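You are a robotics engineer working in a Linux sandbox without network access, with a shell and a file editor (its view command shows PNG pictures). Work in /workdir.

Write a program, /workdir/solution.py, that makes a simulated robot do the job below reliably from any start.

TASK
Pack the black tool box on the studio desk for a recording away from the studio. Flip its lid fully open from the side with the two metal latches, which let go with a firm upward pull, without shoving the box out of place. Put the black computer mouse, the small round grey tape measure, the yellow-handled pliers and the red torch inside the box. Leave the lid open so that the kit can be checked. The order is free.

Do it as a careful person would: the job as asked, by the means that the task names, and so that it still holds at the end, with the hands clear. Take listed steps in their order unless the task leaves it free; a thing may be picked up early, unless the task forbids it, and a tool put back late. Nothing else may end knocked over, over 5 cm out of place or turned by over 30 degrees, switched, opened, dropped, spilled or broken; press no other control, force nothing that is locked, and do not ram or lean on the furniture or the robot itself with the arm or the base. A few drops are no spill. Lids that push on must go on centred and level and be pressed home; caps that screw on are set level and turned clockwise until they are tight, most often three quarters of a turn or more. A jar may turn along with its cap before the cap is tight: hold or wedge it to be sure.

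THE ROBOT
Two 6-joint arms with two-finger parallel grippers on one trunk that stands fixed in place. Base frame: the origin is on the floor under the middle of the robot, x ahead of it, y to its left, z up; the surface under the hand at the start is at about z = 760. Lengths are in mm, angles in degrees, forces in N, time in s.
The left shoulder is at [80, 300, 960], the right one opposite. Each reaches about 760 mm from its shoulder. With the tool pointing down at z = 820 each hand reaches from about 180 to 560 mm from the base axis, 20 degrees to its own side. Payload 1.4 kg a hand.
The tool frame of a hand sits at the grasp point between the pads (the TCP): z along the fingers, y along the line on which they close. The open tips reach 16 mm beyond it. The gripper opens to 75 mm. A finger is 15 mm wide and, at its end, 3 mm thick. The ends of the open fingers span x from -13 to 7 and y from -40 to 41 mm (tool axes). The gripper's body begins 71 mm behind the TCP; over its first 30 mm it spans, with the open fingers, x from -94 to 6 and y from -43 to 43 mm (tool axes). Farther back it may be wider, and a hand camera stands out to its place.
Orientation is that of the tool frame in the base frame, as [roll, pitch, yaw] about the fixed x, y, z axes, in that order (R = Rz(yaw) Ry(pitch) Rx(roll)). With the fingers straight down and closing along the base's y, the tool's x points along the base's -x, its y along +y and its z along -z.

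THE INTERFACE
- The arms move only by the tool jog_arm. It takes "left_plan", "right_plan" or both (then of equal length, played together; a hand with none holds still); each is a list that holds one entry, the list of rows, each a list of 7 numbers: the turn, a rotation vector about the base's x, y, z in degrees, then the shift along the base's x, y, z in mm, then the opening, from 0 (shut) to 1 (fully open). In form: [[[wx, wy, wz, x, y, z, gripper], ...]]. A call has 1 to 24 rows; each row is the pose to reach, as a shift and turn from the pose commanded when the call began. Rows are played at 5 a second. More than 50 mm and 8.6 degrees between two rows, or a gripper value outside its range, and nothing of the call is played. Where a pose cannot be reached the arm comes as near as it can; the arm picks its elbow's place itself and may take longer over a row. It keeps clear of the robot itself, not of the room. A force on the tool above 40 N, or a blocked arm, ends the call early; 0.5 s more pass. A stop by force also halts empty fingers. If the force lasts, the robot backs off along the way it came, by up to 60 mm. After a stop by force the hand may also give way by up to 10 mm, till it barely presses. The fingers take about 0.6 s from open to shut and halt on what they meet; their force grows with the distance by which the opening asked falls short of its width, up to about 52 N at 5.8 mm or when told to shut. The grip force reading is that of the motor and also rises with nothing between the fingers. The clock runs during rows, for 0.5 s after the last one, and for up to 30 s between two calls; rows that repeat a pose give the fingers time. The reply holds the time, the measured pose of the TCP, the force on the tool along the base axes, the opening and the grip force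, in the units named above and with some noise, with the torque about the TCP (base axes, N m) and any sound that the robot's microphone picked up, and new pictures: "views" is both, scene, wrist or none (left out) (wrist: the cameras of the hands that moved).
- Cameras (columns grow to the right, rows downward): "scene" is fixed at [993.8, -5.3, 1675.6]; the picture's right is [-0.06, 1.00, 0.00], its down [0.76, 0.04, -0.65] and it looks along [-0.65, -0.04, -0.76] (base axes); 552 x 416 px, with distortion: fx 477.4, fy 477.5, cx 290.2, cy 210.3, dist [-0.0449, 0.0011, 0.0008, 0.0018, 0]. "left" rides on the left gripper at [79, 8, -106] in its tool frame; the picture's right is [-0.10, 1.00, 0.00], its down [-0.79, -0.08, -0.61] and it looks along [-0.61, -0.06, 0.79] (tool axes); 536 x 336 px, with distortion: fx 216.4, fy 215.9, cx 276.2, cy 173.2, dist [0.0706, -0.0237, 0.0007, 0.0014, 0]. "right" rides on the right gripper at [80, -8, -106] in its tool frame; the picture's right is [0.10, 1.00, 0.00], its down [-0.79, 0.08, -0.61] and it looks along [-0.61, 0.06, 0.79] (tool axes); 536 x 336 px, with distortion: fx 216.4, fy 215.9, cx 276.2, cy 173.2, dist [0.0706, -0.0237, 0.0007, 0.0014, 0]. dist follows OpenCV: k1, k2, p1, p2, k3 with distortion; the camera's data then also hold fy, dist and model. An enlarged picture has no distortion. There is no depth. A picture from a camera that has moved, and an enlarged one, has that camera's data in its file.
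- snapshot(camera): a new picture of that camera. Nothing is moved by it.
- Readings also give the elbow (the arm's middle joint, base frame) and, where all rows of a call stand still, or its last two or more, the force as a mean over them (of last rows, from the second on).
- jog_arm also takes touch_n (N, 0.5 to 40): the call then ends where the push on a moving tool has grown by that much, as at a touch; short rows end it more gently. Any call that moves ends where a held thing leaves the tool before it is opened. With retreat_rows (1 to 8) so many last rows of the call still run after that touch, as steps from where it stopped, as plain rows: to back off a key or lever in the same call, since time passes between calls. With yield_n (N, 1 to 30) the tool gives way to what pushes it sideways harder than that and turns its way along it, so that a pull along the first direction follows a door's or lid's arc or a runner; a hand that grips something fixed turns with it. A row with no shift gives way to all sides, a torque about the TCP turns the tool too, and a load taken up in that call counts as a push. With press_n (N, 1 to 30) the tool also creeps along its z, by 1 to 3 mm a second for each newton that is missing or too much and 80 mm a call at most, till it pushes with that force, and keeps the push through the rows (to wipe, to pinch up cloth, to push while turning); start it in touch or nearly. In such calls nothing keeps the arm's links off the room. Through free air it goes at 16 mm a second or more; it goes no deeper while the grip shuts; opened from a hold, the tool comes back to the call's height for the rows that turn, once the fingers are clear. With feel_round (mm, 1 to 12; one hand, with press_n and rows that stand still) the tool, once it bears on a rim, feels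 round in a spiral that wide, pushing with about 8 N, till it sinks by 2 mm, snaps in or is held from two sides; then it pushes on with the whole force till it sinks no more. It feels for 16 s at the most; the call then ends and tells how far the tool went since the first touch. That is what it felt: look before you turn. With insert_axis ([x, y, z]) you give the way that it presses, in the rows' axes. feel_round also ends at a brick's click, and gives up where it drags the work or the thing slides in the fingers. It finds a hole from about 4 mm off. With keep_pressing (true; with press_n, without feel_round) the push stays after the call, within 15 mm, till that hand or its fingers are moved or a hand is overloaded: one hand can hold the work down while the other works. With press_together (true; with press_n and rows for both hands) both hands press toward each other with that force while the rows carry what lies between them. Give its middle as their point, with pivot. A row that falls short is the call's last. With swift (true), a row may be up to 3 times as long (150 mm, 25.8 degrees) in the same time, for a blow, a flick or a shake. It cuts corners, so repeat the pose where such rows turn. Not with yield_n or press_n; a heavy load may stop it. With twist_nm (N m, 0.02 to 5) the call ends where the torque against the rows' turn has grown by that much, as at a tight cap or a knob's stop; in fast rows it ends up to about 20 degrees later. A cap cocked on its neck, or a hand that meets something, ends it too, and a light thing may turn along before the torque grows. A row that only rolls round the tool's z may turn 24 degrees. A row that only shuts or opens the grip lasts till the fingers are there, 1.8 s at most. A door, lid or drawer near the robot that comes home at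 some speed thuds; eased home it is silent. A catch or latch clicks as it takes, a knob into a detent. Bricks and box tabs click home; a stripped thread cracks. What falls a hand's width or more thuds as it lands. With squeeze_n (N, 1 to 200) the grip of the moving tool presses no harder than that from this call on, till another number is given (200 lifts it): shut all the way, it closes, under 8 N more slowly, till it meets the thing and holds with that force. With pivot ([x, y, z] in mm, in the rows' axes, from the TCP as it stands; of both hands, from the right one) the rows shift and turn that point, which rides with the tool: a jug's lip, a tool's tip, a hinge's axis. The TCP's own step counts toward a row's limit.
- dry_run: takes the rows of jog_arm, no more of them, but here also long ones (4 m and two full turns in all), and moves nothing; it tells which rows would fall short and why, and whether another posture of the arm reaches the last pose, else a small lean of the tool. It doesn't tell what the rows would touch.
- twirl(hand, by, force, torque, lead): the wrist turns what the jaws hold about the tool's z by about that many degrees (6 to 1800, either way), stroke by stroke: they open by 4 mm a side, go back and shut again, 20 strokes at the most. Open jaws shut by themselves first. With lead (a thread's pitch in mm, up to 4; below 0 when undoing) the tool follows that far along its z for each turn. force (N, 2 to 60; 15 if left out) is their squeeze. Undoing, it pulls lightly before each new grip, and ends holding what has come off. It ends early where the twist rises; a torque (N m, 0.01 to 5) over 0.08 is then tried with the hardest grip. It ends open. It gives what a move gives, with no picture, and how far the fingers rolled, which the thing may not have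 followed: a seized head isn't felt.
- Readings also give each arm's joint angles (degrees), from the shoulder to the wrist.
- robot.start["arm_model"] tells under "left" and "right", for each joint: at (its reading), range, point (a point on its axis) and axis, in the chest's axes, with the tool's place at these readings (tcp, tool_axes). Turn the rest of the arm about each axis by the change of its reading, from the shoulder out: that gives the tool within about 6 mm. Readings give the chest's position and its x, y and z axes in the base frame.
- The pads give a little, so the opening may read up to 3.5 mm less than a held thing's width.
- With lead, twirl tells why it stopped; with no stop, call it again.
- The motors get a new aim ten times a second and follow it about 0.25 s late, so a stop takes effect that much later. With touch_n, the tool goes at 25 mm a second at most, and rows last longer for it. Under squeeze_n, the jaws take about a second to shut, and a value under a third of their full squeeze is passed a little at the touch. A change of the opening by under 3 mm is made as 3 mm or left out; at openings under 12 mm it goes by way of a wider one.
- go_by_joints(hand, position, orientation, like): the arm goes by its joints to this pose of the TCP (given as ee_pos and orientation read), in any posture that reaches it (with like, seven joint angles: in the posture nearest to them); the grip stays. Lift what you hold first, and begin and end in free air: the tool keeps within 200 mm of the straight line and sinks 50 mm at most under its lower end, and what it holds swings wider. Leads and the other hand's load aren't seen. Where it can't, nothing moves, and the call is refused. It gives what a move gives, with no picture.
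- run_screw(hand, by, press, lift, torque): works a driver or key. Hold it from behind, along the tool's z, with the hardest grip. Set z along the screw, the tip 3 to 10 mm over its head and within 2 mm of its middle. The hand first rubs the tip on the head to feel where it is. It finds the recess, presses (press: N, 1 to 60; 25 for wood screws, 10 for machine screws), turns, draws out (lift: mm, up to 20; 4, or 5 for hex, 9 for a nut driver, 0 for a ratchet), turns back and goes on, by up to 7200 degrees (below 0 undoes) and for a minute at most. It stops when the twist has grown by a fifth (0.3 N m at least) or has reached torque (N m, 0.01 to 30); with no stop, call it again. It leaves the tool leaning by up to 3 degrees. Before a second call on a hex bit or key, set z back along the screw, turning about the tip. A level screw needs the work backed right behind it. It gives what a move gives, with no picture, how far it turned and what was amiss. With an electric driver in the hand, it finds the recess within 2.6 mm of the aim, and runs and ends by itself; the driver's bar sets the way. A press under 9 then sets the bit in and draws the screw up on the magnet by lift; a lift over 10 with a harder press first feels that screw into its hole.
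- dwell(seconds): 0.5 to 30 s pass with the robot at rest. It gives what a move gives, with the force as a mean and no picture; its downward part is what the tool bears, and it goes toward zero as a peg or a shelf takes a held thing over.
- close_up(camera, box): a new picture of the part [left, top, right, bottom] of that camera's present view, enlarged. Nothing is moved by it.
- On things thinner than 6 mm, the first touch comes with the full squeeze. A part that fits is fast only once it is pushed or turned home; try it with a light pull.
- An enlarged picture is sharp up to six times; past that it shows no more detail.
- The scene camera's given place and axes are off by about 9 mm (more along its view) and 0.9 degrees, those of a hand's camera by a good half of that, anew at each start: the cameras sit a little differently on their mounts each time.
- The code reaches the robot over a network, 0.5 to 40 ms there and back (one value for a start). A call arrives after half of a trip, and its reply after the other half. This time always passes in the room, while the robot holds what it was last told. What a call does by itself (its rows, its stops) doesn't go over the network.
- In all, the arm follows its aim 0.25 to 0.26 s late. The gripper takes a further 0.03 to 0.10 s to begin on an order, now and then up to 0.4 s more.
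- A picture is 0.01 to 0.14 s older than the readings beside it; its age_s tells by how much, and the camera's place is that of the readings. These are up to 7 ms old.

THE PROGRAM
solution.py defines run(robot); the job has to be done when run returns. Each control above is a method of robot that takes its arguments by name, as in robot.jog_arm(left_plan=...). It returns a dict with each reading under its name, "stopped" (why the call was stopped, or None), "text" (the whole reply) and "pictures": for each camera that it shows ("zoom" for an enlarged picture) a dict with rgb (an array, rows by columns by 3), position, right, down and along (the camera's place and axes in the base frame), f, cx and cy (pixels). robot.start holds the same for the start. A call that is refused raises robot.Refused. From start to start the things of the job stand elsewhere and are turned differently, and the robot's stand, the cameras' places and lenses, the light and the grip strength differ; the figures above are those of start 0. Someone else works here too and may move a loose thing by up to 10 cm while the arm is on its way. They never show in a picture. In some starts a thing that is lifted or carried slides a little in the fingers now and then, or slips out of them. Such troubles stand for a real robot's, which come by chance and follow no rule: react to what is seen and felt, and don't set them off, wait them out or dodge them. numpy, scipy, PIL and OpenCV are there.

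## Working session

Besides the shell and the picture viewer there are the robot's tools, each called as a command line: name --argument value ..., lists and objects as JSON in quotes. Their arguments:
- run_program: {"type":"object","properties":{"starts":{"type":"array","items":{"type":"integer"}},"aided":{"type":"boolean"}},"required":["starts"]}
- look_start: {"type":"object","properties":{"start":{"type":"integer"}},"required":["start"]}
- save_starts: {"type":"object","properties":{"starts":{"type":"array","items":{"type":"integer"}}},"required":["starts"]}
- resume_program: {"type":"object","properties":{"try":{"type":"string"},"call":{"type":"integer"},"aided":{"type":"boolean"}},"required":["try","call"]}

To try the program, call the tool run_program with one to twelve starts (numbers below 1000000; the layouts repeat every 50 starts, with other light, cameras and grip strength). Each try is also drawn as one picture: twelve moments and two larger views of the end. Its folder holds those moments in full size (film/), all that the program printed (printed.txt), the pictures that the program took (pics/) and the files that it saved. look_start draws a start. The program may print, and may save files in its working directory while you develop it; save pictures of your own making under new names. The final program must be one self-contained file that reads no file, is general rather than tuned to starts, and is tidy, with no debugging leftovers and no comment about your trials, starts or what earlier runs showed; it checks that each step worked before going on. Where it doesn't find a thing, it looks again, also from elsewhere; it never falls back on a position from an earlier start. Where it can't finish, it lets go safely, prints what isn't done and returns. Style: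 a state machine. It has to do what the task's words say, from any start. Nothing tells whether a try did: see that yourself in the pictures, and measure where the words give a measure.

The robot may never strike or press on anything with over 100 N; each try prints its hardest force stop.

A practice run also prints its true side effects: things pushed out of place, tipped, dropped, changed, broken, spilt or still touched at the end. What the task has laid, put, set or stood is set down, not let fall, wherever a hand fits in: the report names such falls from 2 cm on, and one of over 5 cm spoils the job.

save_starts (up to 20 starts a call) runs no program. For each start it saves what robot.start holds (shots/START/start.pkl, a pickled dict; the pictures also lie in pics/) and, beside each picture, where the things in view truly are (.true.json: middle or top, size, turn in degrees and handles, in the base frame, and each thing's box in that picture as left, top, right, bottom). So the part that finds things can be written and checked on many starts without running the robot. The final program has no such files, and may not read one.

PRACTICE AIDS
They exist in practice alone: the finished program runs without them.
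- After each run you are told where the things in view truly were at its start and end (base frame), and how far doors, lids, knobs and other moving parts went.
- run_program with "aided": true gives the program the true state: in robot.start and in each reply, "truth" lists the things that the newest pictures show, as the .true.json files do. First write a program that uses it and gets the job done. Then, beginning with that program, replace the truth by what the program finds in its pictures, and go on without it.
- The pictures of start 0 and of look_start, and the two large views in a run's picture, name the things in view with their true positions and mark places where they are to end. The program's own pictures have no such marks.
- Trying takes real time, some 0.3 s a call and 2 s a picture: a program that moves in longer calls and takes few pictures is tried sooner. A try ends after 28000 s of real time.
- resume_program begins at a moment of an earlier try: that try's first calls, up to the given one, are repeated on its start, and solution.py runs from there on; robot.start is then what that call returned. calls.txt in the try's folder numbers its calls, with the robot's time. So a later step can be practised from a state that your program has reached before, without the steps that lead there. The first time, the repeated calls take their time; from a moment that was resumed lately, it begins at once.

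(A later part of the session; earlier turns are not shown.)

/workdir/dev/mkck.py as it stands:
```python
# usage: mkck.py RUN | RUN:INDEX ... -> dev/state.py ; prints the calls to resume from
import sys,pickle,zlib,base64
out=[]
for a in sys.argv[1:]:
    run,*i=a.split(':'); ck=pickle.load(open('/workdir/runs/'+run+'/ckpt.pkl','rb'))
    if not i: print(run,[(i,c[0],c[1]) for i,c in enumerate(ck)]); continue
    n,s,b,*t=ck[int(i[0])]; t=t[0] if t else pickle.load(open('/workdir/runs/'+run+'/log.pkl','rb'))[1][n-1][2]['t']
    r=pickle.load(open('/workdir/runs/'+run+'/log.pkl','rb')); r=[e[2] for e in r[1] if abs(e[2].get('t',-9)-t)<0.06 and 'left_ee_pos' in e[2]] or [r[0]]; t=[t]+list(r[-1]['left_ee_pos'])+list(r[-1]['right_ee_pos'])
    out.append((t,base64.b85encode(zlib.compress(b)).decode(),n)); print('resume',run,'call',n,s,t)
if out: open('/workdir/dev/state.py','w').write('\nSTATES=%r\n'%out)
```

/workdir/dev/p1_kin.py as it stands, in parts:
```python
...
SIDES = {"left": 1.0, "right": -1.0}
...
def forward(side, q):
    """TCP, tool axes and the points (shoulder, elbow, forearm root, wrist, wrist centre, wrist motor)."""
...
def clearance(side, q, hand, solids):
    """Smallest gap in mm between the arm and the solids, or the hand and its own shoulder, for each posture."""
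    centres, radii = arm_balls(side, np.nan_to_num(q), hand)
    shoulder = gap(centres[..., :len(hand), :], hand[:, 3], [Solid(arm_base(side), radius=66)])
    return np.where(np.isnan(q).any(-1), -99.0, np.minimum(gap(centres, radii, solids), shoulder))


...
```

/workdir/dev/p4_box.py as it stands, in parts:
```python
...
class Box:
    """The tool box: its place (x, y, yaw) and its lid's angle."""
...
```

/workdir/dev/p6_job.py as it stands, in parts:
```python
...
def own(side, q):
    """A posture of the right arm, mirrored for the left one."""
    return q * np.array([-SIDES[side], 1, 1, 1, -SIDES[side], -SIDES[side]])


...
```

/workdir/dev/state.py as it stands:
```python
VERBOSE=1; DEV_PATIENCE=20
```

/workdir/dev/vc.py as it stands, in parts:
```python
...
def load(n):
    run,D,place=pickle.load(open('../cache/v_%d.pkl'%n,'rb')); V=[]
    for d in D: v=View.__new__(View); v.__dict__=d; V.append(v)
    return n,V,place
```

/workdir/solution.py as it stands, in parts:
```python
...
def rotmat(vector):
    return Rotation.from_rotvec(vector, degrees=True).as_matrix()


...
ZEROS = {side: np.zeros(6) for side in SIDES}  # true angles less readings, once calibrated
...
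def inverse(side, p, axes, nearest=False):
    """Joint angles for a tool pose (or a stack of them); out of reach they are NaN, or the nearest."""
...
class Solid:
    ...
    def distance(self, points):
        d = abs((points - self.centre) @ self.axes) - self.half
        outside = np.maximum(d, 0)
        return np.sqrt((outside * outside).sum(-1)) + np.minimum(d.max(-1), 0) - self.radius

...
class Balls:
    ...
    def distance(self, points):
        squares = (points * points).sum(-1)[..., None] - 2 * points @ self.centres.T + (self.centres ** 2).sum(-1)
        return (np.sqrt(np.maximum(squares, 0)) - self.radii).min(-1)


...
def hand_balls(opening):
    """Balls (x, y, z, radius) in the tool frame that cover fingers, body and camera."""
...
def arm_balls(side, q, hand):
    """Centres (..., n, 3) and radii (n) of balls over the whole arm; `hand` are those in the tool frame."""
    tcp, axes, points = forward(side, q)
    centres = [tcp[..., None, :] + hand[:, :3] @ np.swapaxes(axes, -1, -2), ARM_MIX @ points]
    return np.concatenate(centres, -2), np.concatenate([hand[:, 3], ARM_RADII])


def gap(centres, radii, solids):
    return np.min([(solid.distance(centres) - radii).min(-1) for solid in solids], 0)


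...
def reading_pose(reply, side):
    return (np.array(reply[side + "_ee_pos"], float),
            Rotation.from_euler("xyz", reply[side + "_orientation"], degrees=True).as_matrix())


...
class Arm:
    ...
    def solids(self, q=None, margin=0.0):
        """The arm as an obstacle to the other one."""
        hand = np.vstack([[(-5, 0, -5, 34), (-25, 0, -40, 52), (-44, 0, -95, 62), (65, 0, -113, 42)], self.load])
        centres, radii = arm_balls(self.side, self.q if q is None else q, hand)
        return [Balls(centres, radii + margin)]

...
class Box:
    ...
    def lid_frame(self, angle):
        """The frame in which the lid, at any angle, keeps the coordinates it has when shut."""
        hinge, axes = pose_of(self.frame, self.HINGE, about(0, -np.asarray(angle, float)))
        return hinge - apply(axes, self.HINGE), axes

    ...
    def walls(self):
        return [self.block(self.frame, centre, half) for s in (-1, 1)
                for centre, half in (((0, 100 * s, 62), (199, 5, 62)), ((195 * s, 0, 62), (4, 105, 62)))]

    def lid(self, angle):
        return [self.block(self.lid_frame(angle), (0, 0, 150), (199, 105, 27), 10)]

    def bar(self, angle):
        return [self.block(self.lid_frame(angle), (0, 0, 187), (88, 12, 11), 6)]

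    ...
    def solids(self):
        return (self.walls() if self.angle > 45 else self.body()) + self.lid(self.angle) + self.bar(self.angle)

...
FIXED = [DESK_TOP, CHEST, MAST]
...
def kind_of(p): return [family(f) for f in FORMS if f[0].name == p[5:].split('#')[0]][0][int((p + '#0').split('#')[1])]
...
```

```bash
cd /workdir/dev; export OMP_NUM_THREADS=1 OPENBLAS_NUM_THREADS=1; python3 - <<'EOF'
import pickle, numpy as np
np.set_printoptions(precision=1,suppress=True,linewidth=200)
st,log=pickle.load(open('/workdir/runs/073_start53/log.pkl','rb'))
for i in range(236,256):
    n,kw,r=log[i]
    T={t['name']:t for t in r.get('truth',[])}
    rows={k:len(v[0]) for k,v in kw.items() if 'plan' in k}
    q=r.get('right_joint angles')
    print(i+1,n,rows or kw,r.get('right_ee_pos'),q and [round(x) for x in q], r.get('right_force'), T.get('tool box',{}).get('centre'),T.get('tool box',{}).get('yaw'), [l for l in r.get('text','').split('\n') if 'leant' in l])
EOF
python3 mkck.py 073_start53 | head -1 | cut -c1-700
```

```text
237 snapshot {'camera': 'scene'} None None None [486.0, 214.0, 822.0] 92.0 []
238 jog_arm {'right_plan': 4} [492.2, 188.0, 807.8] [41, 69, 0, 51, 27, 76, 109] [-4.8, -5.9, 1.0] [486.0, 214.0, 821.0] 92.0 []
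239 jog_arm {'right_plan': 6} [485.7, 177.9, 821.8] [41, 64, 0, 56, 26, 76, 108] [5.5, 5.2, -1.0] [486.0, 214.0, 821.0] 92.0 []
240 jog_arm {'right_plan': 10} [484.3, 177.0, 937.0] [41, 58, 0, 41, 47, 76, 108] [2.3, 1.0, -1.0] [486.0, 214.0, 821.0] 92.0 []
241 snapshot {'camera': 'scene'} None None None [486.0, 214.0, 821.0] 92.0 []
242 dwell {'seconds': 0.5} [485.1, 176.3, 936.7] [41, 59, 0, 41, 47, 76, 108] [-2.3, -1.7, -0.4] [486.0, 214.0, 821.0] 92.0 []
243 jog_arm {'right_plan': 4} [468.9, 106.6, 938.8] [36, 46, 0, 62, 46, 73, 105] [6.7, 5.1, 1.1] [486.0, 214.0, 821.0] 92.0 []
244 snapshot {'camera': 'right'} None None None [486.0, 214.0, 821.0] 92.0 []
245 jog_arm {'left_plan': 24} [478.0, 95.8, 936.1] [35, 45, 0, 62, 46, 74, 105] [4.7, 1.3, 0.1] [448.0, 153.0, 822.0] 80.0 ['the right wrist leant on something, up to 9 N']
246 jog_arm {'left_plan': 5} [479.2, 87.2, 928.3] [34, 46, 0, 62, 47, 76, 103] [3.8, -2.0, -3.2] [416.0, 84.0, 822.0] 69.0 []
247 snapshot {'camera': 'left'} None None None [416.0, 84.0, 822.0] 69.0 []
248 snapshot {'camera': 'scene'} None None None [416.0, 84.0, 822.0] 69.0 []
249 dwell {'seconds': 0.5} [479.1, 87.2, 928.2] [34, 46, 0, 62, 47, 76, 103] [3.5, -2.0, -2.0] [416.0, 84.0, 822.0] 69.0 []
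250 dwell {'seconds': 0.5} [479.1, 86.8, 927.4] [34, 46, 0, 62, 47, 76, 103] [2.8, -2.5, -2.1] [416.0, 84.0, 821.0] 69.0 []
251 jog_arm {'right_plan': 19} [316.4, -434.9, 1072.2] [-29, -8, 0, 92, 69, 88, 3] [4.4, -1.8, -12.2] [280.0, -377.0, 858.0] 85.0 []
252 jog_arm {'left_plan': 24} [316.2, -434.9, 1071.9] [-29, -8, 0, 92, 69, 88, 3] [4.6, -1.3, -13.6] [279.0, -377.0, 858.0] 85.0 []
253 jog_arm {'left_plan': 18} [316.0, -434.9, 1071.8] [-29, -8, 0, 92, 69, 88, 3] [3.1, -0.9, -13.7] [279.0, -377.0, 858.0] 85.0 []
254 snapshot {'camera': 'left'} None None None [279.0, -377.0, 858.0] 85.0 []
255 snapshot {'camera': 'scene'} None None None [279.0, -377.0, 858.0] 85.0 []
256 jog_arm {'left_plan': 1} [316.0, -434.9, 1071.8] [-29, -8, 0, 92, 69, 88, 3] [3.4, -1.5, -13.5] [279.0, -377.0, 858.0] 85.0 []
073_start53 [(0, 0, 'survey'), (1, 48, 'find_latches'), (2, 51, 'choose'), (3, 52, 'choose'), (4, 53, 'choose'), (5, 54, 'choose'), (6, 55, 'pick'), (7, 69, 'put'), (8, 84, 'check'), (9, 90, 'choose'), (10, 91, 'unlatch'), (11, 109, 'recover'), (12, 121, 'choose'), (13, 122, 'unlatch'), (14, 174, 'choose'), (15, 175, 'open_lid'), (16, 209, 'choose'), (17, 210, 'pick'), (18, 228, 'put'), (19, 242, 'check'), (20, 249, 'choose'), (21, 250, 'pick'), (22, 256, 'find'), (23, 262, 'choose'), (24, 263, 'pick'), (25, 266, 'recover'), (26, 283, 'recover'), (27, 299, 'recover'), (28, 312, 'recover'), (29, 327, 'recover'), (30, 341, 'recover'), (31, 357, 'recover'), (32, 376, 'recover'), (33, 391, 'reco
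```

```bash
cd /workdir/dev; export OMP_NUM_THREADS=1 OPENBLAS_NUM_THREADS=1; cat t131.py | head -40; cat > t141.py <<'EOF'
# usage: t141.py RUN CKINDEX side a b : clearance of the commanded rows to each solid
import sys,runpy,pickle,io,numpy as np
run,ix,side,a,b=sys.argv[1],int(sys.argv[2]),sys.argv[3],int(sys.argv[4]),int(sys.argv[5])
g=runpy.run_path('/workdir/solution.py'); globals().update({k:v for k,v in g.items() if not k.startswith('__')})
st,log=pickle.load(open('/workdir/runs/%s/log.pkl'%run,'rb')); ck=pickle.load(open('/workdir/runs/%s/ckpt.pkl'%run,'rb'))
n0=ck[ix][0]; last=[r for n,k,r in log[:n0] if 'left_ee_pos' in r][-1]
class U(pickle.Unpickler):
    def persistent_load(s,p): return None if p in('robot','view') else last if p=='reply' else g[p[6:]] if p.startswith('class:') else kind_of(p)
job,state,T0=U(io.BytesIO(ck[ix][2])).load()
for s,arm in job.arms.items(): ZEROS[s]=arm.calibration.values[:6]
arm=job.arms[side]; aim=arm.aim; print(state,n0,'box',job.box.place,job.box.angle,'zeros',ZEROS[side],'q',arm.q,'goal',arm.goal)
names=dict(walls=job.box.walls(),lid=job.box.lid(job.box.angle),bar=job.box.bar(job.box.angle),fixed=FIXED,other=arm.other.solids())
for i in range(n0,b):
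    n,kw,r=log[i]
    if side+'_plan' in kw:
        for row in kw[side+'_plan'][0]:
            p=aim[0]+row[3:6],rotmat(np.array(row[:3]))@aim[1]; q=inverse(side,*p,nearest=True)+ZEROS[side]
            c,rad=arm_balls(side,q,hand_balls(75))
            if i+1>=a: print(i+1,q,p[0],{k:(round(float(gap(c,rad,v))),int(np.argmin(np.min([s.distance(c) for s in v],0)-rad))) for k,v in names.items()})
        aim=p
        if i+1>=a: print('  read',inverse(side,*reading_pose(r,side))+ZEROS[side])
EOF
python3 t141.py 073_start53 19 left 245 246
```

```text
# integrate the commanded pose from the plans and show it in joint space beside the readings
from off import *
run,side,a,b=sys.argv[1],sys.argv[2],int(sys.argv[3]),int(sys.argv[4])
st,log=pickle.load(open('../runs/%s/log.pkl'%run,'rb'))
aim=reading_pose(st,side)
for c,(n,kw,r) in enumerate(log,1):
    if n!='jog_arm': continue
    p=kw.get(side+'_plan'); short=[int(x) for x in re.findall(r"out of reach.*?row (\d+)", r["text"])]
    if r['stopped']: aim=reading_pose(r,side)
    elif p:
        w=np.array(p[0][min(short,default=0)-1]); aim=(aim[0]+w[3:6],rotmat(w[:3])@aim[1])
    if a<=c<=b and p:
        m=reading_pose(r,side)
        print(c,'cmd',inverse(side,*aim,nearest=True),'read',inverse(side,*m,nearest=True),'d',m[0]-aim[0],rotvec(m[1]@aim[1].T),'STOP'*bool(r['stopped']),[l[l.index('out of'):] for l in r['text'].split('\n') if 'out of reach' in l] or '')Traceback (most recent call last):
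  File "/workdir/dev/t141.py", line 5, in <module>
    st,log=pickle.load(open('/workdir/runs/%s/log.pkl'%run,'rb')); ck=pickle.load(open('/workdir/runs/%s/ckpt.pkl'%run,'rb'))
                       ~~~~^^^^^^^^^^^^^^^^^^^^^^^^^^^^^^^^^^^^^
FileNotFoundError: [Errno 2] No such file or directory: '/workdir/runs/<function run at 0x7f27406fd120>/log.pkl'
```

```bash
cd /workdir/dev; export OMP_NUM_THREADS=1 OPENBLAS_NUM_THREADS=1; sed -i "s/^run,ix,side/RUN,ix,side/; s/%run,/%RUN,/g" t141.py; python3 t141.py 073_start53 19 left 245 246
```

```text
check 242 box [484.5 205.3  90.8] 104.11881733856335 zeros [-1.4  0.3  0.1 -1.   0.4 -0.2] q [ 29.8 -10.7  88.5  75.7  -3.6  -1.2] goal [ 30. -10.  90.  75.   0.   0.]
245 [29.5 -9.1 89.5 74.4 -0.5 -1.6] [ 291.6  434.5 1085.4] {'walls': (194, 0), 'lid': (-6, 0), 'bar': (141, 0), 'fixed': (149, 35), 'other': (214, 12)}
245 [29.2 -8.5 89.1 74.1 -0.9 -2.8] [ 296.2  433.2 1084.9] {'walls': (192, 0), 'lid': (-5, 0), 'bar': (142, 0), 'fixed': (149, 35), 'other': (212, 8)}
245 [28.8 -7.9 88.9 73.8 -1.1 -4.1] [ 300.6  431.9 1084.2] {'walls': (191, 0), 'lid': (-1, 4), 'bar': (142, 0), 'fixed': (150, 35), 'other': (209, 8)}
245 [28.5 -7.4 88.6 73.5 -1.4 -5.3] [ 304.9  430.5 1083.5] {'walls': (190, 0), 'lid': (2, 4), 'bar': (142, 0), 'fixed': (150, 35), 'other': (206, 8)}
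245 [28.2 -6.8 88.3 73.2 -1.7 -6.6] [ 309.3  429.2 1082.8] {'walls': (189, 0), 'lid': (6, 4), 'bar': (142, 0), 'fixed': (150, 35), 'other': (203, 8)}
245 [27.8 -6.2 88.1 72.9 -2.  -7.8] [ 313.7  427.8 1082.1] {'walls': (187, 0), 'lid': (10, 4), 'bar': (143, 0), 'fixed': (150, 35), 'other': (200, 0)}
245 [27.5 -5.6 87.8 72.6 -2.3 -9.2] [ 318.5  426.2 1081.2] {'walls': (186, 0), 'lid': (15, 4), 'bar': (143, 0), 'fixed': (150, 35), 'other': (197, 0)}
245 [ 26.9  -4.7  87.3  72.1  -2.7 -11.2] [ 325.7  423.7 1080. ] {'walls': (185, 0), 'lid': (22, 4), 'bar': (144, 0), 'fixed': (150, 35), 'other': (193, 0)}
245 [ 26.1  -3.2  86.6  71.3  -3.4 -14.5] [ 336.9  419.7 1077.9] {'walls': (184, 0), 'lid': (33, 8), 'bar': (147, 0), 'fixed': (150, 35), 'other': (186, 0)}
245 [ 25.   -1.3  85.7  70.3  -4.4 -18.7] [ 351.6  414.  1075.2] {'walls': (175, 1), 'lid': (31, 9), 'bar': (151, 34), 'fixed': (151, 35), 'other': (178, 0)}
245 [ 24.1   0.3  85.3  69.5  -5.3 -22.3] [ 362.8  408.2 1071. ] {'walls': (166, 1), 'lid': (26, 9), 'bar': (145, 34), 'fixed': (151, 35), 'other': (170, 0)}
245 [ 23.4   1.7  85.   68.9  -6.2 -25.3] [ 372.   403.1 1067.1] {'walls': (159, 1), 'lid': (22, 13), 'bar': (140, 34), 'fixed': (151, 35), 'other': (165, 0)}
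245 [ 22.8   2.8  84.7  68.4  -6.8 -27.8] [ 379.5  398.7 1063.8] {'walls': (153, 1), 'lid': (19, 13), 'bar': (137, 34), 'fixed': (150, 35), 'other': (160, 0)}
245 [ 22.3   3.8  84.5  67.9  -7.5 -30. ] [ 386.1  394.8 1060.9] {'walls': (148, 1), 'lid': (18, 13), 'bar': (135, 34), 'fixed': (150, 35), 'other': (156, 0)}
245 [ 21.7   4.8  84.3  67.4  -8.1 -32.1] [ 392.5  390.8 1058. ] {'walls': (144, 1), 'lid': (19, 13), 'bar': (134, 34), 'fixed': (150, 35), 'other': (153, 0)}
245 [ 21.2   5.8  84.   66.9  -8.7 -34.4] [ 399.1  386.6 1054.9] {'walls': (141, 1), 'lid': (18, 19), 'bar': (132, 34), 'fixed': (150, 35), 'other': (147, 34)}
245 [ 20.7   6.8  83.8  66.5  -9.3 -36.5] [ 405.3  382.6 1052. ] {'walls': (137, 1), 'lid': (18, 19), 'bar': (132, 34), 'fixed': (150, 35), 'other': (140, 34)}
245 [ 20.2   7.8  83.6  66.   -9.9 -38.7] [ 411.5  378.4 1049. ] {'walls': (134, 1), 'lid': (19, 19), 'bar': (132, 34), 'fixed': (150, 35), 'other': (132, 34)}
245 [ 19.6   8.9  83.4  65.5 -10.5 -41.1] [ 418.3  373.7 1045.6] {'walls': (130, 1), 'lid': (22, 19), 'bar': (132, 34), 'fixed': (149, 35), 'other': (125, 34)}
245 [ 18.9  10.2  83.2  65.  -11.4 -44. ] [ 425.6  367.7 1040.8] {'walls': (125, 1), 'lid': (27, 19), 'bar': (133, 34), 'fixed': (149, 35), 'other': (115, 34)}
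245 [ 18.2  11.7  83.8  64.4 -12.6 -47.3] [ 431.5  359.8 1031.2] {'walls': (116, 1), 'lid': (29, 34), 'bar': (131, 5), 'fixed': (148, 35), 'other': (104, 34)}
245 [ 17.4  13.5  84.2  63.7 -14.  -51.2] [ 438.5  350.6 1021.2] {'walls': (108, 1), 'lid': (33, 19), 'bar': (126, 9), 'fixed': (148, 35), 'other': (92, 34)}
245 [ 16.5  15.6  84.5  62.9 -15.6 -55.8] [ 446.9  340.3 1010.9] {'walls': (100, 1), 'lid': (38, 19), 'bar': (121, 13), 'fixed': (147, 35), 'other': (79, 34)}
245 [ 15.4  18.   84.8  62.1 -17.4 -61. ] [455.9 328.4 999. ] {'walls': (92, 1), 'lid': (43, 19), 'bar': (117, 13), 'fixed': (145, 35), 'other': (65, 34)}
  read [ 16.7  17.5  82.8  58.1 -14.  -59.2]
246 [ 14.2  20.7  85.1  61.1 -19.5 -66.8] [465.1 315.  985.2] {'walls': (84, 3), 'lid': (49, 19), 'bar': (114, 19), 'fixed': (144, 35), 'other': (52, 34)}
246 [ 12.8  23.5  85.5  60.  -21.7 -73.1] [473.9 300.6 970.2] {'walls': (77, 3), 'lid': (54, 19), 'bar': (112, 19), 'fixed': (142, 35), 'other': (40, 34)}
246 [ 11.5  26.4  85.8  58.9 -23.9 -79.4] [481.5 286.3 954.8] {'walls': (72, 3), 'lid': (57, 23), 'bar': (113, 19), 'fixed': (140, 35), 'other': (32, 34)}
246 [ 10.2  29.3  86.2  57.8 -26.2 -85.7] [488.  272.2 938.9] {'walls': (61, 2), 'lid': (52, 23), 'bar': (116, 19), 'fixed': (137, 35), 'other': (29, 34)}
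246 [  8.9  32.2  86.5  56.8 -28.4 -92. ] [493.1 258.4 922.6] {'walls': (47, 2), 'lid': (47, 23), 'bar': (119, 21), 'fixed': (134, 35), 'other': (31, 34)}
  read [ 11.8  29.6  85.4  54.3 -26.5 -90.1]
```

```bash
cd /workdir/dev; export OMP_NUM_THREADS=1 OPENBLAS_NUM_THREADS=1; cat off.py | head -40; cat > t142.py <<'EOF'
from off import *
import pickle
boxes=[]
for s in range(50):
    T={t['name']:t for t in pickle.load(open('/workdir/shots/%d/start.pkl'%s,'rb')).get('truth',[])} or None
    if not T:
        import json,glob
        T={}
        for f in glob.glob('/workdir/shots/%d/pics/*.true.json'%s):
            d=json.load(open(f)); T.update({t['name']:t for t in (d if isinstance(d,list) else d.get('things',d.get('truth')))})
    b=T['tool box']; boxes.append((*b['centre'][:2],b['yaw']))
pickle.dump(boxes,open('boxes50.pkl','wb'))
for park in ([-30,-10,90,75,0,0],[-30,-20,85,75,0,0],[-30,-25,85,75,0,0],[-35,-25,85,78,0,0],[-35,-30,88,78,0,0],[-40,-30,85,78,0,0],[-30,-20,78,78,0,0]):
    park=np.array(park,float); out=[]
    for s,p in enumerate(boxes):
        v=[]
        for d in [(0,0),(-40,0),(0,40),(0,-40)]:
            B=Box(np.add(p,(*d,0))); sol=[x for a in (60,75,90,105) for x in B.lid(a)+B.bar(a)]
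            v.append(min(float(clearance(side,own(side,park)[None],hand_balls(75),sol)[0]) for side in SIDES))
        out.append((round(min(v)),round(v[0]),s))
    print(park,forward('left',own('left',park))[0],'self',clearance('left',own('left',park)[None],hand_balls(75),FIXED),sorted(out)[:7])
EOF
python3 t142.py
```

```text
# offline planning with the truth:  from off import *;  job=mkjob(layout)
import sys,os,json,pickle,time
for f in ('p1_kin.py','p2_eye.py','p2b_cal.py','p2c_find.py','p3_arm.py','p4_box.py','p5_things.py','p6_job.py','tail_log.py'): exec(open('/workdir/dev/'+f).read())
sys.path.insert(0,'/workdir/dev')
from fake import Fake
def allT(s):
    A={}
    for c in ['left','right','scene']:
        for t in json.load(open(f'/workdir/shots/{s%50}/pics/000_{c}.true.json'))['things']: A[t['name']]=t
    return A
TN={'mouse':('computer mouse',90),'tape measure':('tape measure',0),'torch':('torch',0),'pliers':('pliers',0)}
def mkjob(n):
    T=allT(n); R=Logged(Fake(n)); R.aided=False; job=Job(R); job.box=Box([*T['tool box']['centre'][:2],T['tool box']['yaw']])
    job.home=job.box.place.copy()
    for t in job.things: a,b=TN[t.kind.name]; t.place=np.array([*T[a]['centre'][:2],T[a]['yaw']+b],float)
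    c=np.array([*T['tumbler']['centre'][:2],DESK])
    job.bystanders=[Solid(c,(0,0,68),radius=45),Solid(c+[30,-120,0],(0,0,68),radius=45),Solid(c+[100,900,0],(0,0,193),radius=36)]
    job.brink=Solid(apply(about(2,-3),(-500,0,0))+(c[0]-316,0,DESK),(500,2000,500),about(2,-3))
    for s,a in job.arms.items(): a.play([own(s,PARK)])
    return job
def typ(job):
    y=wrap(job.box.place[2]); return 'A' if -135<y<-45 else 'B' if 45<y<135 else 'C'
[-30. -10.  90.  75.   0.   0.] [ 290.9  433.3 1085.2] self [149.] [(-23, -13, 5), (-13, -1, 3), (-7, 30, 46), (0, 37, 33), (6, 37, 34), (21, 58, 42), (26, 48, 23)]
[-30. -20.  85.  75.   0.   0.] [ 274.   423.6 1153.6] self [144.2] [(44, 58, 3), (44, 58, 5), (52, 65, 33), (52, 65, 46), (67, 78, 34), (72, 91, 23), (77, 103, 42)]
[-30. -25.  85.  75.   0.   0.] [ 258.6  414.7 1172.7] self [140.7] [(66, 80, 3), (66, 81, 5), (69, 85, 46), (72, 83, 33), (85, 98, 34), (92, 113, 23), (93, 114, 44)]
[-35. -25.  85.  78.   0.   0.] [ 239.1  425.4 1165.7] self [140.7] [(65, 78, 3), (66, 78, 5), (73, 89, 46), (74, 89, 33), (88, 104, 34), (97, 121, 44), (97, 123, 23)]
[-35. -30.  88.  78.   0.   0.] [ 223.2  414.3 1165.9] self [136.5] [(72, 84, 3), (72, 84, 5), (75, 89, 33), (77, 91, 46), (89, 111, 34), (98, 119, 44), (104, 132, 23)]
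[-40. -30.  85.  78.   0.   0.] [ 213.2  428.5 1182.2] self [136.4] [(90, 103, 5), (91, 103, 3), (99, 113, 33), (99, 114, 46), (112, 133, 34), (122, 144, 44), (125, 152, 23)]
[-30. -20.  78.  78.   0.   0.] [ 268.7  420.5 1185.3] self [144.2] [(77, 88, 3), (77, 89, 5), (81, 92, 46), (83, 92, 33), (94, 106, 34), (102, 118, 23), (105, 127, 44)]
```

```bash
cd /workdir/dev; export OMP_NUM_THREADS=1 OPENBLAS_NUM_THREADS=1; grep -v "hover\|  down\|  grip\|  left\|  spot\|adrift" ../runs/073_start82/printed.txt | cut -c1-170 | sed -n 7,36p;  python3 mkck.py 073_start82 | head -1 | cut -c1-600; for s in 99 62; do echo "### $s"; grep -v "hover\|  down\|  grip\|  left\|  spot\|adrift\|  over" ../runs/073_start$s/printed.txt | cut -c1-150 | sed -n 9,40p; done
```

```text
tape measure [343.5 259.4 149.6] 0.56 [  -1.5   -2.4 -178.6]
== 48 find_latches t 86
fittings [559.4  56.2  88.9] 0.36 0.11 0.16 -0.06
== 56 unlatch t 117
lift left 18 [ -1.   -7.4 -14.6 -10.    1.6] 18 Knock [  1.1   7.8   7.7 -74. ] 9
  call 89 STOP row 4 (right hand): the force on the tool passed its limit at 40 N
91 blow 0 width 22.1 | lid 2.6 z 1 10 box [18.7 27.2] 0.0
unlatch: the hands were stopped short
== 95 recover t 262
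  anchor left [ -7.8  -5.4 -14.8] [-0.   2.3 -0.6]
box fit [ 0.   2.9 -0.1] 2.44 0.38 0
== 108 unlatch t 283
lift left 18 [ -0.5  -3.8 -11.5  -9.1  -0.1] 18 Knock [  0.9   6.7   8.2 -68.3] 9
135 set back [-5.2  1.2 -0.2] latched False | lid 2.4 z 1 9 box [5.8 7.1] -1.0
box fit [1.1 6.1 0.2] 1.52 0.37 0.16
== 142 open_lid t 358
lift left 103 [  0.5  17.  -16.6  14.2   3.5] 15 None
159 lifted 22.3 [ 0.1  1.1 -1.6] | lid 101.4 z 1 202 box [5.9 7.1] -1.0
164 left | lid 105.0 z 1 199 box [5.9 7.1] -1.0
box fit [-10.7   0.3  -0.3] 102.04 0.38 0.2
170 end | lid 105.0 z 1 199 box [5.8 7.1] -1.0
pliers Packing right [  0.5 -23.6  -2.2   1.6  73.2 -43.5 -23.5  22.2 -83.6 -29.4  11.8] 1.02 loss 1.79 fall 12.27
  over 50.9 true z [136. 183.] tilt 16 
  call 194 the right forearm leant on something, up to 6 N
  set 50.9 [ 7.6 -2.8 13.1] true z [18. 69.] tilt 18 
  call 196 the right forearm leant on something, up to 8 N
  call 197 the right forearm leant on something, up to 7 N
torch Packing left [  0.6 -10.9  22.2   6.2  89.8  89.2  23.7  51.9  86.1   2.5  -4.2] -4.7 loss 7.23 fall 22.97
  over 28.1 true z [134. 235.] tilt 28 
  set 28.1 [-1.6 -0.2  0.9] true z [  2. 102.] tilt 28 
073_start82 [(0, 0, 'survey'), (1, 48, 'find_latches'), (2, 51, 'choose'), (3, 52, 'choose'), (4, 53, 'choose'), (5, 54, 'choose'), (6, 55, 'choose'), (7, 56, 'unlatch'), (8, 95, 'recover'), (9, 107, 'choose'), (10, 108, 'unlatch'), (11, 141, 'choose'), (12, 142, 'open_lid'), (13, 171, 'choose'), (14, 172, 'pick'), (15, 188, 'put'), (16, 200, 'check'), (17, 207, 'choose'), (18, 208, 'pick'), (19, 225, 'put'), (20, 240, 'check'), (21, 247, 'choose'), (22, 248, 'pick'), (23, 263, 'put'), (24, 279, 'check'), (25, 286, 'choose'), (26, 287, 'pick'), (27, 304, 'put'), (28, 323, 'check'), (29, 334, '
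### 99
fittings [555.1  90.6 276.4] -0.0 0.41 0.01 0.18
== 56 unlatch t 118
lift left 18 [ -0.7 -15.6  -8.6 -10.9   2.2] 18 Knock [  1.6   8.6   6.6 -72.6] 8
90 blow 0 width 22.1 | lid 7.4 z 1 28 box [14.6 -4.6] 1.0
107 set back [ 4.3 11.3 -0. ] latched False | lid 2.2 z 1 9 box [14.6 -4.6] 1.0
box fit [1.1 3.7 0.8] 1.31 0.39 0.15
== 115 open_lid t 290
lift left 103 [ -1.  -14.8  -8.3  18.   -1.4] 16 None
128 lifted 22.4 [ 2.6 -0.5  0.4] | lid 100.9 z 1 203 box [14.5 -4.8] 1.0
134 left | lid 105.0 z 1 199 box [14.5 -4.8] 1.0
box fit [-10.   -0.2   0.6] 102.29 0.33 0.17
141 end | lid 105.0 z 1 199 box [14.5 -4.9] 1.0
pliers Staging right [  -0.5   -9.1   -6.3  -35.3   80.   259.1 -197.6   50.2] -0.84 loss 13.51 fall 0.0
  set 53.4 [-1.6  0.8  2.7] true z [-1. 18.] tilt 1 
pliers Packing left [-0.5 -5.8 -1.   6.1 77.2 70.1  2.9 34.  68.4  1.3 -7.4] 11.82 loss 0.0 fall 11.4
  set 47.4 [3.9 0.6 9.5] true z [14. 58.] tilt 12 
  call 212 the left forearm leant on something, up to 6 N
  call 213 the left forearm leant on something, up to 5 N
torch Packing left [-0.5  7.7  6.  -1.3 90.  73.4 26.6 19.5 73.5 -1.8 -1.2] 12.31 loss 0.0 fall 13.38
  set 29.1 [ 2.8 -1.6  7.2] true z [ 9. 84.] tilt 13 
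  call 251 the left forearm leant on something, up to 7 N
  call 252 the left forearm leant on something, up to 7 N
mouse Staging right [   0.5   -1.3    0.6    2.4   89.7  275.2 -239.8 -130.4] 1.31 loss 8.0 fall 0.0
  set 61.8 [-1.2  0.7  1.6] true z [ 0. 38.] tilt 0 
mouse Packing left [  0.5 -11.7  -7.5  -1.5  85.5  59.4 -34.   38.3  98.7  -3.8 -10.6] 8.51 loss 0.0 fall 16.34
  set 63.0 [ 2.  -0.5  8. ] true z [22. 76.] tilt 8 
tape measure Packing left [  0.4 -30.1  -2.   -0.4  90.   48.4   0.5  39.5  92.6  -0.1  -8.9] 10.56 loss 0.0 fall 16.26
  set 31.7 [-1.  -0.1  7.7] true z [ 13. 111.] tilt 31 
== 410 finish t 856
box fit [ 8.2 -1.8 -0.4] 106.02 0.32 0.18
== 417 done t 880
The kit is in the box and the lid is open.
### 62
fittings [525.7  57.1 280.9] 0.34 0.34 0.28 -0.03
== 56 unlatch t 115
lift left 18 [-0.2 32.9  1.8 27.8 -2.4] 14 Flick [ -1.3 -12.6  10.7 -92.9] 6
  call 70 left  SHORT (row 1: the arm can't take that pose from this posture; short by 0.0 mm and 3.0 degrees)
94 blow 0 width 21.9 | lid 15.1 z 1 56 box [ -0.5 -13.1] 2.0
113 set back [-9.9 -0.3  0.2] latched False | lid 2.4 z 1 9 box [ -1.3 -12. ] 1.0
box fit [-8.   4.   2.4] 3.5 0.31 0.21
== 120 open_lid t 255
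lift left 20 [-0.2 35.5  5.1 23.4 -3.5] 14 (array([ 5.8, -6.4, -2.6, -0.7, -6.9, 23.2, 89.7]), 22)
142 lifted 22.4 [  0.8  -8.4 -12.3] | lid 11.7 z 1 43 box [ -2.1 -12.9] 2.0
145 under [  1.2  -3.4 -12.9] | lid 16.5 z 1 61 box [ -1.6 -10.9] 2.0
149 left | lid 17.7 z 1 65 box [ -1.6 -10.9] 2.0
152 pushed [-0.3 -6.  22.6] | lid 105.0 z 1 199 box [ -1.1 -13.1] 2.0
box fit [-5.2 -6.   0.2] 107.6 0.33 0.26
161 end | lid 105.0 z 1 199 box [ -1.1 -13.1] 2.0
pliers Packing right [ -0.5  -9.    1.6  -6.3  89.3  30.   -5.   21.1 -79.5  -9.8   9.1] 22.17 loss 0.0 fall 2.73
  set 49.4 [ 1.7 -1.1  0.3] true z [ 4. 27.] tilt 8 
torch Packing right [ -0.5 -15.7  -7.2  -9.2  90.  -84.5  23.9  24.3 -63.1  -6.8  32.3] 18.75 loss 0.0 fall 8.05
  set 28.6 [0.9 0.8 4.5] true z [-5. 78.] tilt 47 
mouse Packing right [  0.5 -14.9   2.3  -2.2  86.8  45.5  -6.4  10.8 -77.3 -19.4   6.5] 15.66 loss 0.0 fall 15.47
  set 61.8 [ 1.9 -0.2  1.8] true z [13. 66.] tilt 7 
tape measure Packing left [  0.5  -1.8  -0.5   0.1  90.  -62.9 -36.3  11.6  76.5  -1.7  -0.2] 22.08 loss 0.0 fall 0.09
  set 31.9 [ 0.7 -0.4 11. ] true z [ 4. 74.] tilt 2 
== 321 finish t 610
box fit [-2.7 -3.6 -0.8] 105.93 0.33 0.24
== 328 done t 634
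The kit is in the box and the lid is open.
```

```bash
cd /workdir/dev; export OMP_NUM_THREADS=1 OPENBLAS_NUM_THREADS=1; cat > t143.py <<'EOF'
# usage: t143.py RUN... : model gap of the *reached* arm to the lid at calls near a lean, with estimated and true box
import sys,runpy,pickle,io,numpy as np
g=runpy.run_path('/workdir/solution.py'); globals().update({k:v for k,v in g.items() if not k.startswith('__')})
for RUN in sys.argv[1:]:
    st,log=pickle.load(open('/workdir/runs/%s/log.pkl'%RUN,'rb')); ck=pickle.load(open('/workdir/runs/%s/ckpt.pkl'%RUN,'rb'))
    def jobat(c):
        k=[k for k in ck if k[0]<c][-1]
        class U(pickle.Unpickler):
            def persistent_load(s,p): return None if p in('robot','view') else st if p=='reply' else g[p[6:]] if p.startswith('class:') else kind_of(p)
        return U(io.BytesIO(k[2])).load()[:2]
    T={}
    for c,(n,kw,r) in enumerate(log,1):
        T.update({t['name']:t for t in r.get('truth',[])})
        if n!='jog_arm': continue
        lean=[l for l in r['text'].split('\n') if 'leant' in l]
        job,state=jobat(c)
        if not job.box or not job.box.is_open or state not in('put','pick'): continue
        for side in SIDES:
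            if side+'_plan' not in kw: continue
            ZEROS[side]=job.arms[side].calibration.values[:6]
            q=inverse(side,*reading_pose(r,side),nearest=True)+ZEROS[side]
            cc,rad=arm_balls(side,q,hand_balls(30)); cc,rad=cc[-16:],rad[-16:]
            tb=Box([*T['tool box']['centre'][:2],T['tool box']['yaw']]); 
            d=job.box.lid(105)[0].distance(cc)-rad; d2=tb.lid(105)[0].distance(cc)-rad; i=d.argmin()
            if lean or d.min()<12: print(RUN,c,side,'gap',round(d.min(),1),'ball',i,'true box',round(d2.min(),1),d2.argmin(),'in lid frame',(cc[i]-job.box.lid_frame(105)[0])@job.box.lid_frame(105)[1],'lid',T['tool box lid']['now'],'z',T['tool box']['centre'][2],'est-true',job.box.place-tb.place,[l[-8:] for l in lean])
EOF
python3 t143.py 073_start82 073_start99 070_start71 070_start74 070_start78 069_start57 | cut -c1-210
```

```text
073_start82 194 right gap 9.5 ball 6 true box 8.0 6 in lid frame [-238.3  -88.1  118.2] lid 105.0 z 822.0 est-true [-2.8  3.7  0.8] ['p to 6 N']
073_start82 196 right gap 9.3 ball 6 true box 7.8 6 in lid frame [-238.1  -87.6  118.1] lid 105.0 z 821.0 est-true [-2.8  3.7  0.8] ['p to 8 N']
073_start82 197 right gap 13.6 ball 6 true box 12.2 6 in lid frame [-242.5  -98.9  118.3] lid 105.0 z 822.0 est-true [-2.8  3.7  0.8] ['p to 7 N']
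073_start82 234 left gap 7.2 ball 7 true box 3.4 8 in lid frame [ 153.2 -139.   111.1] lid 105.0 z 822.0 est-true [-2.8  3.7  0.8] []
073_start82 236 left gap 6.3 ball 7 true box 3.0 8 in lid frame [ 153.6 -137.9  110.8] lid 105.0 z 822.0 est-true [-2.8  3.7  0.8] []
073_start82 275 right gap 11.9 ball 7 true box 10.8 7 in lid frame [-228.3 -122.8  108.7] lid 105.0 z 821.0 est-true [-2.8  3.7  0.8] []
073_start82 317 left gap 9.9 ball 7 true box 7.8 8 in lid frame [ 175.3 -140.   107.1] lid 105.0 z 821.0 est-true [-2.8  3.7  0.8] []
073_start82 319 left gap 9.6 ball 7 true box 7.7 8 in lid frame [ 174.9 -139.6  107. ] lid 105.0 z 821.0 est-true [-2.8  3.7  0.8] []
073_start99 212 left gap 12.9 ball 7 true box 1.2 7 in lid frame [ 154.6 -120.    84.1] lid 105.0 z 821.0 est-true [-18.9  -5.8 359.5] ['p to 6 N']
073_start99 213 left gap 17.9 ball 7 true box 8.5 7 in lid frame [ 155.6 -130.4   84.7] lid 105.0 z 822.0 est-true [-18.9  -5.8 359.5] ['p to 5 N']
073_start99 251 left gap 12.8 ball 7 true box 0.9 7 in lid frame [ 155.2 -119.3   83.9] lid 105.0 z 822.0 est-true [-18.9  -5.8 359.5] ['p to 7 N']
073_start99 252 left gap 19.5 ball 7 true box 10.2 7 in lid frame [ 156.5 -131.8   83.7] lid 105.0 z 822.0 est-true [-18.9  -5.8 359.5] ['p to 7 N']
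070_start71 411 right gap 10.7 ball 9 true box 5.6 9 in lid frame [-235.2 -102.   108.7] lid 105.0 z 821.0 est-true [ -8.3   1.2 359.7] []
070_start71 501 left gap 10.6 ball 8 true box 7.9 9 in lid frame [ 216.9 -137.4  119.2] lid 105.0 z 821.0 est-true [ -8.3   1.2 359.7] []
070_start74 209 right gap 7.2 ball 10 true box 8.9 9 in lid frame [-222.5  -64.2   91.6] lid 105.0 z 822.0 est-true [4.5 3.7 0.3] []
070_start74 211 right gap 7.0 ball 10 true box 8.1 9 in lid frame [-221.2  -63.5   90.9] lid 105.0 z 822.0 est-true [4.5 3.7 0.3] []
070_start74 251 right gap 11.9 ball 10 true box 13.2 9 in lid frame [-226.1  -47.5   88.5] lid 105.0 z 822.0 est-true [4.5 3.7 0.3] []
070_start78 214 right gap 8.2 ball 9 true box 8.8 9 in lid frame [-224.5  -14.9   97.5] lid 105.0 z 822.0 est-true [2.1 4.5 0.7] []
070_start78 216 right gap 8.0 ball 9 true box 8.7 9 in lid frame [-224.   -15.1   97.2] lid 105.0 z 822.0 est-true [2.1 4.5 0.7] []
070_start78 260 right gap 9.0 ball 9 true box 9.5 9 in lid frame [-225.5  -13.6   97.4] lid 105.0 z 822.0 est-true [2.1 4.5 0.7] []
070_start78 262 right gap 8.7 ball 9 true box 9.2 9 in lid frame [-225.3  -13.    97.7] lid 105.0 z 822.0 est-true [2.1 4.5 0.7] []
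070_start78 452 right gap 11.0 ball 15 true box 9.1 15 in lid frame [-247.1    6.2  117.9] lid 105.0 z 821.0 est-true [-3.1  3.5  0.6] []
070_start78 453 right gap 10.7 ball 15 true box 8.8 15 in lid frame [-246.8    6.3  117.9] lid 105.0 z 821.0 est-true [-3.1  3.5  0.6] []
070_start78 454 right gap 10.8 ball 15 true box 8.9 15 in lid frame [-247.     6.7  118.2] lid 105.0 z 821.0 est-true [-3.1  3.5  0.6] []
069_start57 166 right gap 11.5 ball 15 true box 15.5 15 in lid frame [-249.5  -16.5  152.1] lid 105.0 z 822.0 est-true [ -6.1  -8.4 358.4] []
069_start57 180 right gap 11.7 ball 8 true box 5.8 8 in lid frame [-208.7 -110.8   85.6] lid 105.0 z 822.0 est-true [ -6.1  -8.4 358.4] []
069_start57 261 right gap 10.3 ball 8 true box 5.2 8 in lid frame [-212.3 -109.8   88.6] lid 105.0 z 822.0 est-true [ -6.1  -8.4 358.4] []
069_start57 425 left gap 8.1 ball 8 true box 2.9 8 in lid frame [232.  -97.3 107.4] lid 105.0 z 821.0 est-true [ -8.   -8.1 358.6] []
069_start57 427 left gap 7.2 ball 7 true box 2.1 8 in lid frame [ 234.9 -112.7  132.5] lid 105.0 z 821.0 est-true [ -8.   -8.1 358.6] []
```

```bash
cd /workdir/dev; cat p5_things.py | sed -n 95,265p
```

```text
    hand = hand_balls(opening)
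    tips = tcp[:, None] + hand[:12, :3] @ np.swapaxes(axes, 1, 2)
    free = gap(tips, hand[:12, 3], [solid for solid in solids if solid is not DESK_TOP])
    return np.minimum(room_and_gap(side, inverse(side, tcp, axes), hand[12:], solids), np.minimum(free + 5, 3 * free))


class Reach:
    """Poses (x, y, z in the box; yaw, tilt, lean) in which a hand gets deep into the open box."""

    LOW, HIGH = (-170, -75, 0, -190, -45, -50), (170, 75, 125, 190, 72, 50)

    def __init__(self, box, side, solids):
        def score(x):
            tcp, axes = self.pose(box, x)
            margin = hand_margin(side, tcp, axes, 55, solids + box.solids())
            return 2 * np.minimum(margin, 12) - 0.6 * np.maximum(x[:, 2], 20) - 0.1 * abs(x[:, 5])

        points = RANDOM.uniform(self.LOW, self.HIGH, (120000, 6))
        points = points[joint_room(side, inverse(side, *self.pose(box, points))) > -1][:6000]
        points = np.vstack([points, self.LOW])
        points = points[peaks(points, score(points), 35, 120)]
        points, values = polish(score, points, (20, 12, 14, 10, 9, 9), 8, 24, self.LOW, self.HIGH)
        self.points = points[values > values.max() - 22]

    @staticmethod
    def pose(box, x):
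        return pose_of(box.frame, x[..., :3])[0], tool_axes(*x[..., 3:].T)


class Move:
    """A way for one hand to take a thing and to set it down elsewhere.

    Its first choices are the grip: which way round and how far askew, tilt, lean, place along the thing, and the height to look from.
    """

    CLOSE, WAY_OUT = 30.0, ((0, 0), (22, 0), (22, 45))

    def __init__(self, thing, side, solids):
        self.thing, self.kind, self.side, self.solids = thing, thing.kind, side, solids
        self.low = (-1, -50, -self.kind.lean, self.kind.along[0], 35)
        self.high = (1, 62, self.kind.lean, self.kind.along[1], 90)
        self.choice, self.value, self.anywhere, self.early = None, -np.inf, False, False

    def grip(self, choices):
        """TCP and tool axes in the thing's frame."""
        flip, tilt, lean, along = choices.T[:4]
        axes = tool_axes(180 * (flip > 0), tilt, lean)
        point = np.multiply.outer(along, (1, 0, 0)) + self.kind.height * UP
        return backed(point, axes, straddle(point, axes, self.kind.width + 8, 1.5))

    def grasp(self, frame, choices):
        """Where the fingers shut on the thing in a frame; if they are askew, that turns it into line."""
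        (tcp, axes), point = self.grip(choices), np.multiply.outer(choices[..., 3], (1, 0, 0))
        askew = about(2, self.kind.skew * (2 * abs(choices[..., 0]) - 1))
        return pose_of(frame, point + apply(askew, tcp - point), askew @ axes)

    def hold(self):
        return self.grasp(self.thing.frame, self.choice)

    def load(self, choices):
        """Centres of the held thing's balls in the tool frame."""
        tcp, axes = self.grip(choices)
        return (self.kind.balls[:, :3] - tcp[..., None, :]) @ axes

    def strain(self, choices):
        flip, tilt, lean, along, hover = choices.T[:5]
        awkward = abs(2 * abs(flip) - 1) + (lean / self.kind.lean) ** 2 + (along / self.kind.along[0]) ** 2
        return 6 * awkward + ((tilt - 5) / 22) ** 2 + (90 - hover) / 20

    def pick_checks(self, frame, choices, solids):
        def check(rows, limit):
            back = np.minimum(choices[rows, 4], limit)
            return hand_margin(self.side, *backed(tcp[rows], axes[rows], back), OPEN if limit else self.kind.opening, solids)

        def in_sight(rows):
            eye = pose_of(backed(tcp[rows], axes[rows], choices[rows, 4]), CAMERA)[0]
            return 18 - 9 * np.any([solid.hides(eye, tcp[rows]) for solid in solids if isinstance(solid, Solid)], 0)

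        tcp, axes = self.grasp(frame, choices)
        return [functools.partial(check, limit=limit) for limit in (0, np.inf, self.CLOSE)] + [in_sight]

    def place_checks(self, tcp, axes, load):
        def check(rows, back, up):
            at, turned = backed(tcp[rows], axes[rows], back, up)
            centres = at[:, None] + load[rows] @ np.swapaxes(turned, 1, 2)
            return np.minimum(hand_margin(self.side, at, turned, self.kind.width + 12, self.solids),
                              gap(centres, self.kind.balls[:, 3], hard) + 3)

        hard = [solid for solid in self.solids if isinstance(solid, Solid) and solid is not DESK_TOP]
        return [functools.partial(check, back=back, up=up) for back, up in self.WAY_OUT]

    def picks(self, choices):
        return [] if self.anywhere else self.pick_checks(self.thing.frame, choices, self.solids)

    def seek(self, targets, low, high, spread):
        """Search all choices, starting from the given targets and from the grips that are within reach."""
        low, high = np.array(self.low + low, float), np.array(self.high + high, float)
        grips = RANDOM.uniform(self.low, self.high, (1500, 5))
        values = comfort(len(grips), self.picks(grips)) - self.strain(grips) / 2
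        if values.max() > -90:
            grips = grips[values > values.max() - 16 + min(values.max(), 0) / 2]
            points = np.clip(np.c_[grips[RANDOM.choice(len(grips), len(targets))], targets], low, high)
            spread = np.r_[0.2, 10, 0.3 * self.kind.lean, 6, 12, spread]
            points = points[peaks(points / spread, self.score(points), 3, 16)]
            points = polish(self.score, points, spread, 7, 36, low, high)[0]
            self.choice, self.value = climb(self.score, points, 0.5 * spread, 8, 4, 200, low, high)


class Packing(Move):
    """Into the open box; its further choices are the hand's pose there."""

    WAY_OUT = ((0, 0), (22, 0), (22, 50), (22, 110))

    def __init__(self, thing, side, solids, box, reach, packed, anywhere=False):
        super().__init__(thing, side, solids + box.solids())
        self.box, self.packed, self.anywhere = box, packed, anywhere
        spread = np.array([14, 10, 8, 7, 7, 6])
        targets = reach.points[RANDOM.choice(len(reach.points), 4000)]
        targets = targets + RANDOM.normal(size=targets.shape) * spread * RANDOM.uniform(0, 1.5, (len(targets), 1))
        self.seek(targets, Reach.LOW, Reach.HIGH, spread)

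    def target(self, choices):
        """The hand's pose, raised till the thing clears the box's floor and what lies there, and the thing's fall."""
        (tcp, axes), radii = Reach.pose(self.box, choices[..., 5:]), self.kind.balls[:, 3]
        centres = tcp[..., None, :] + self.load(choices) @ np.swapaxes(axes, -1, -2)
        floor = DESK + self.box.FLOOR
        rise = np.maximum((floor + radii - centres[..., 2]).max(-1), straddle(tcp, axes, self.kind.width + 8, floor) * -axes[..., 2, 2])
        for other in self.packed:
            offsets = other.centres - centres[..., None, :]
            overlap = (radii[:, None] + other.radii) ** 2 - (offsets[..., :2] ** 2).sum(-1)
            rise = np.maximum(rise, np.where(overlap > 0, offsets[..., 2] + np.sqrt(abs(overlap)), 0).max((-1, -2)))
        return tcp + rise[..., None] * UP, axes, centres[..., 2].mean(-1) + rise - floor - self.kind.balls[:, 2].mean()

    def score(self, choices):
        tcp, axes, fall = self.target(choices)
        load, (origin, turned) = self.load(choices), self.box.frame
        inside = abs((tcp[:, None] + load @ np.swapaxes(axes, 1, 2) - origin) @ turned)[..., :2]
        checks = [lambda rows: (self.box.INSIDE - inside - self.kind.balls[:, 3:]).min((1, 2)) + 9]
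        checks += self.place_checks(tcp, axes, load) + self.picks(choices)
        if self.kind is TAPE:
            fall = fall + np.interp(abs(choices[:, 10] - choices[:, 2]), (10, 25), (0, 17))
        cost = np.interp(fall, (0, 15, 34, 44, 200), (0, 6, 17, 32, 400))
        depth = 0.012 * abs(tcp[:, 1] - arm_base(self.side)[1])
        return comfort(len(choices), checks) - self.strain(choices) - cost + depth


class Staging(Move):
    """To a spot on the desk from which a packing move can take it; its further choices are that place."""

    def __init__(self, thing, side, solids, brink, packing, early=False):
        super().__init__(thing, side, solids)
        self.brink, self.packing, self.early = brink, packing, early
        low, high = (200, -420, -190), (600, 300, 190)
        self.seek(RANDOM.uniform(low, high, (9000, 3)), low, high, (20, 20, 12))

    def spot(self, choices):
        return np.concatenate([choices[..., 5:7], DESK + 0 * choices[..., 7:]], -1), about(2, choices[..., 7])

    def target(self, choices):
        return (*pose_of(self.spot(choices), *self.grip(choices)), 0.0)

    def score(self, choices):
        (origin, turned), packing = self.spot(choices), self.packing
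        centres = origin[:, None] + self.kind.balls[:, :3] @ np.swapaxes(turned, 1, 2)
        others = [solid for solid in packing.solids + self.solids if solid is not DESK_TOP]
        checks = [lambda rows: gap(centres, self.kind.balls[:, 3], others) - 8,
                  lambda rows: np.minimum(gap(centres[rows], -20, [self.brink]), self.brink.distance(origin[rows]) - 28)]
        checks += packing.pick_checks((origin, turned), np.tile(packing.choice, (len(choices), 1)), packing.solids)
        checks += self.place_checks(*self.target(choices)[:2], self.load(choices))
        checks += self.picks(choices)
        return comfort(len(choices), checks) - self.strain(choices) - 0.008 * np.linalg.norm(choices[:, 5:7] - self.thing.place[:2], axis=1)
```

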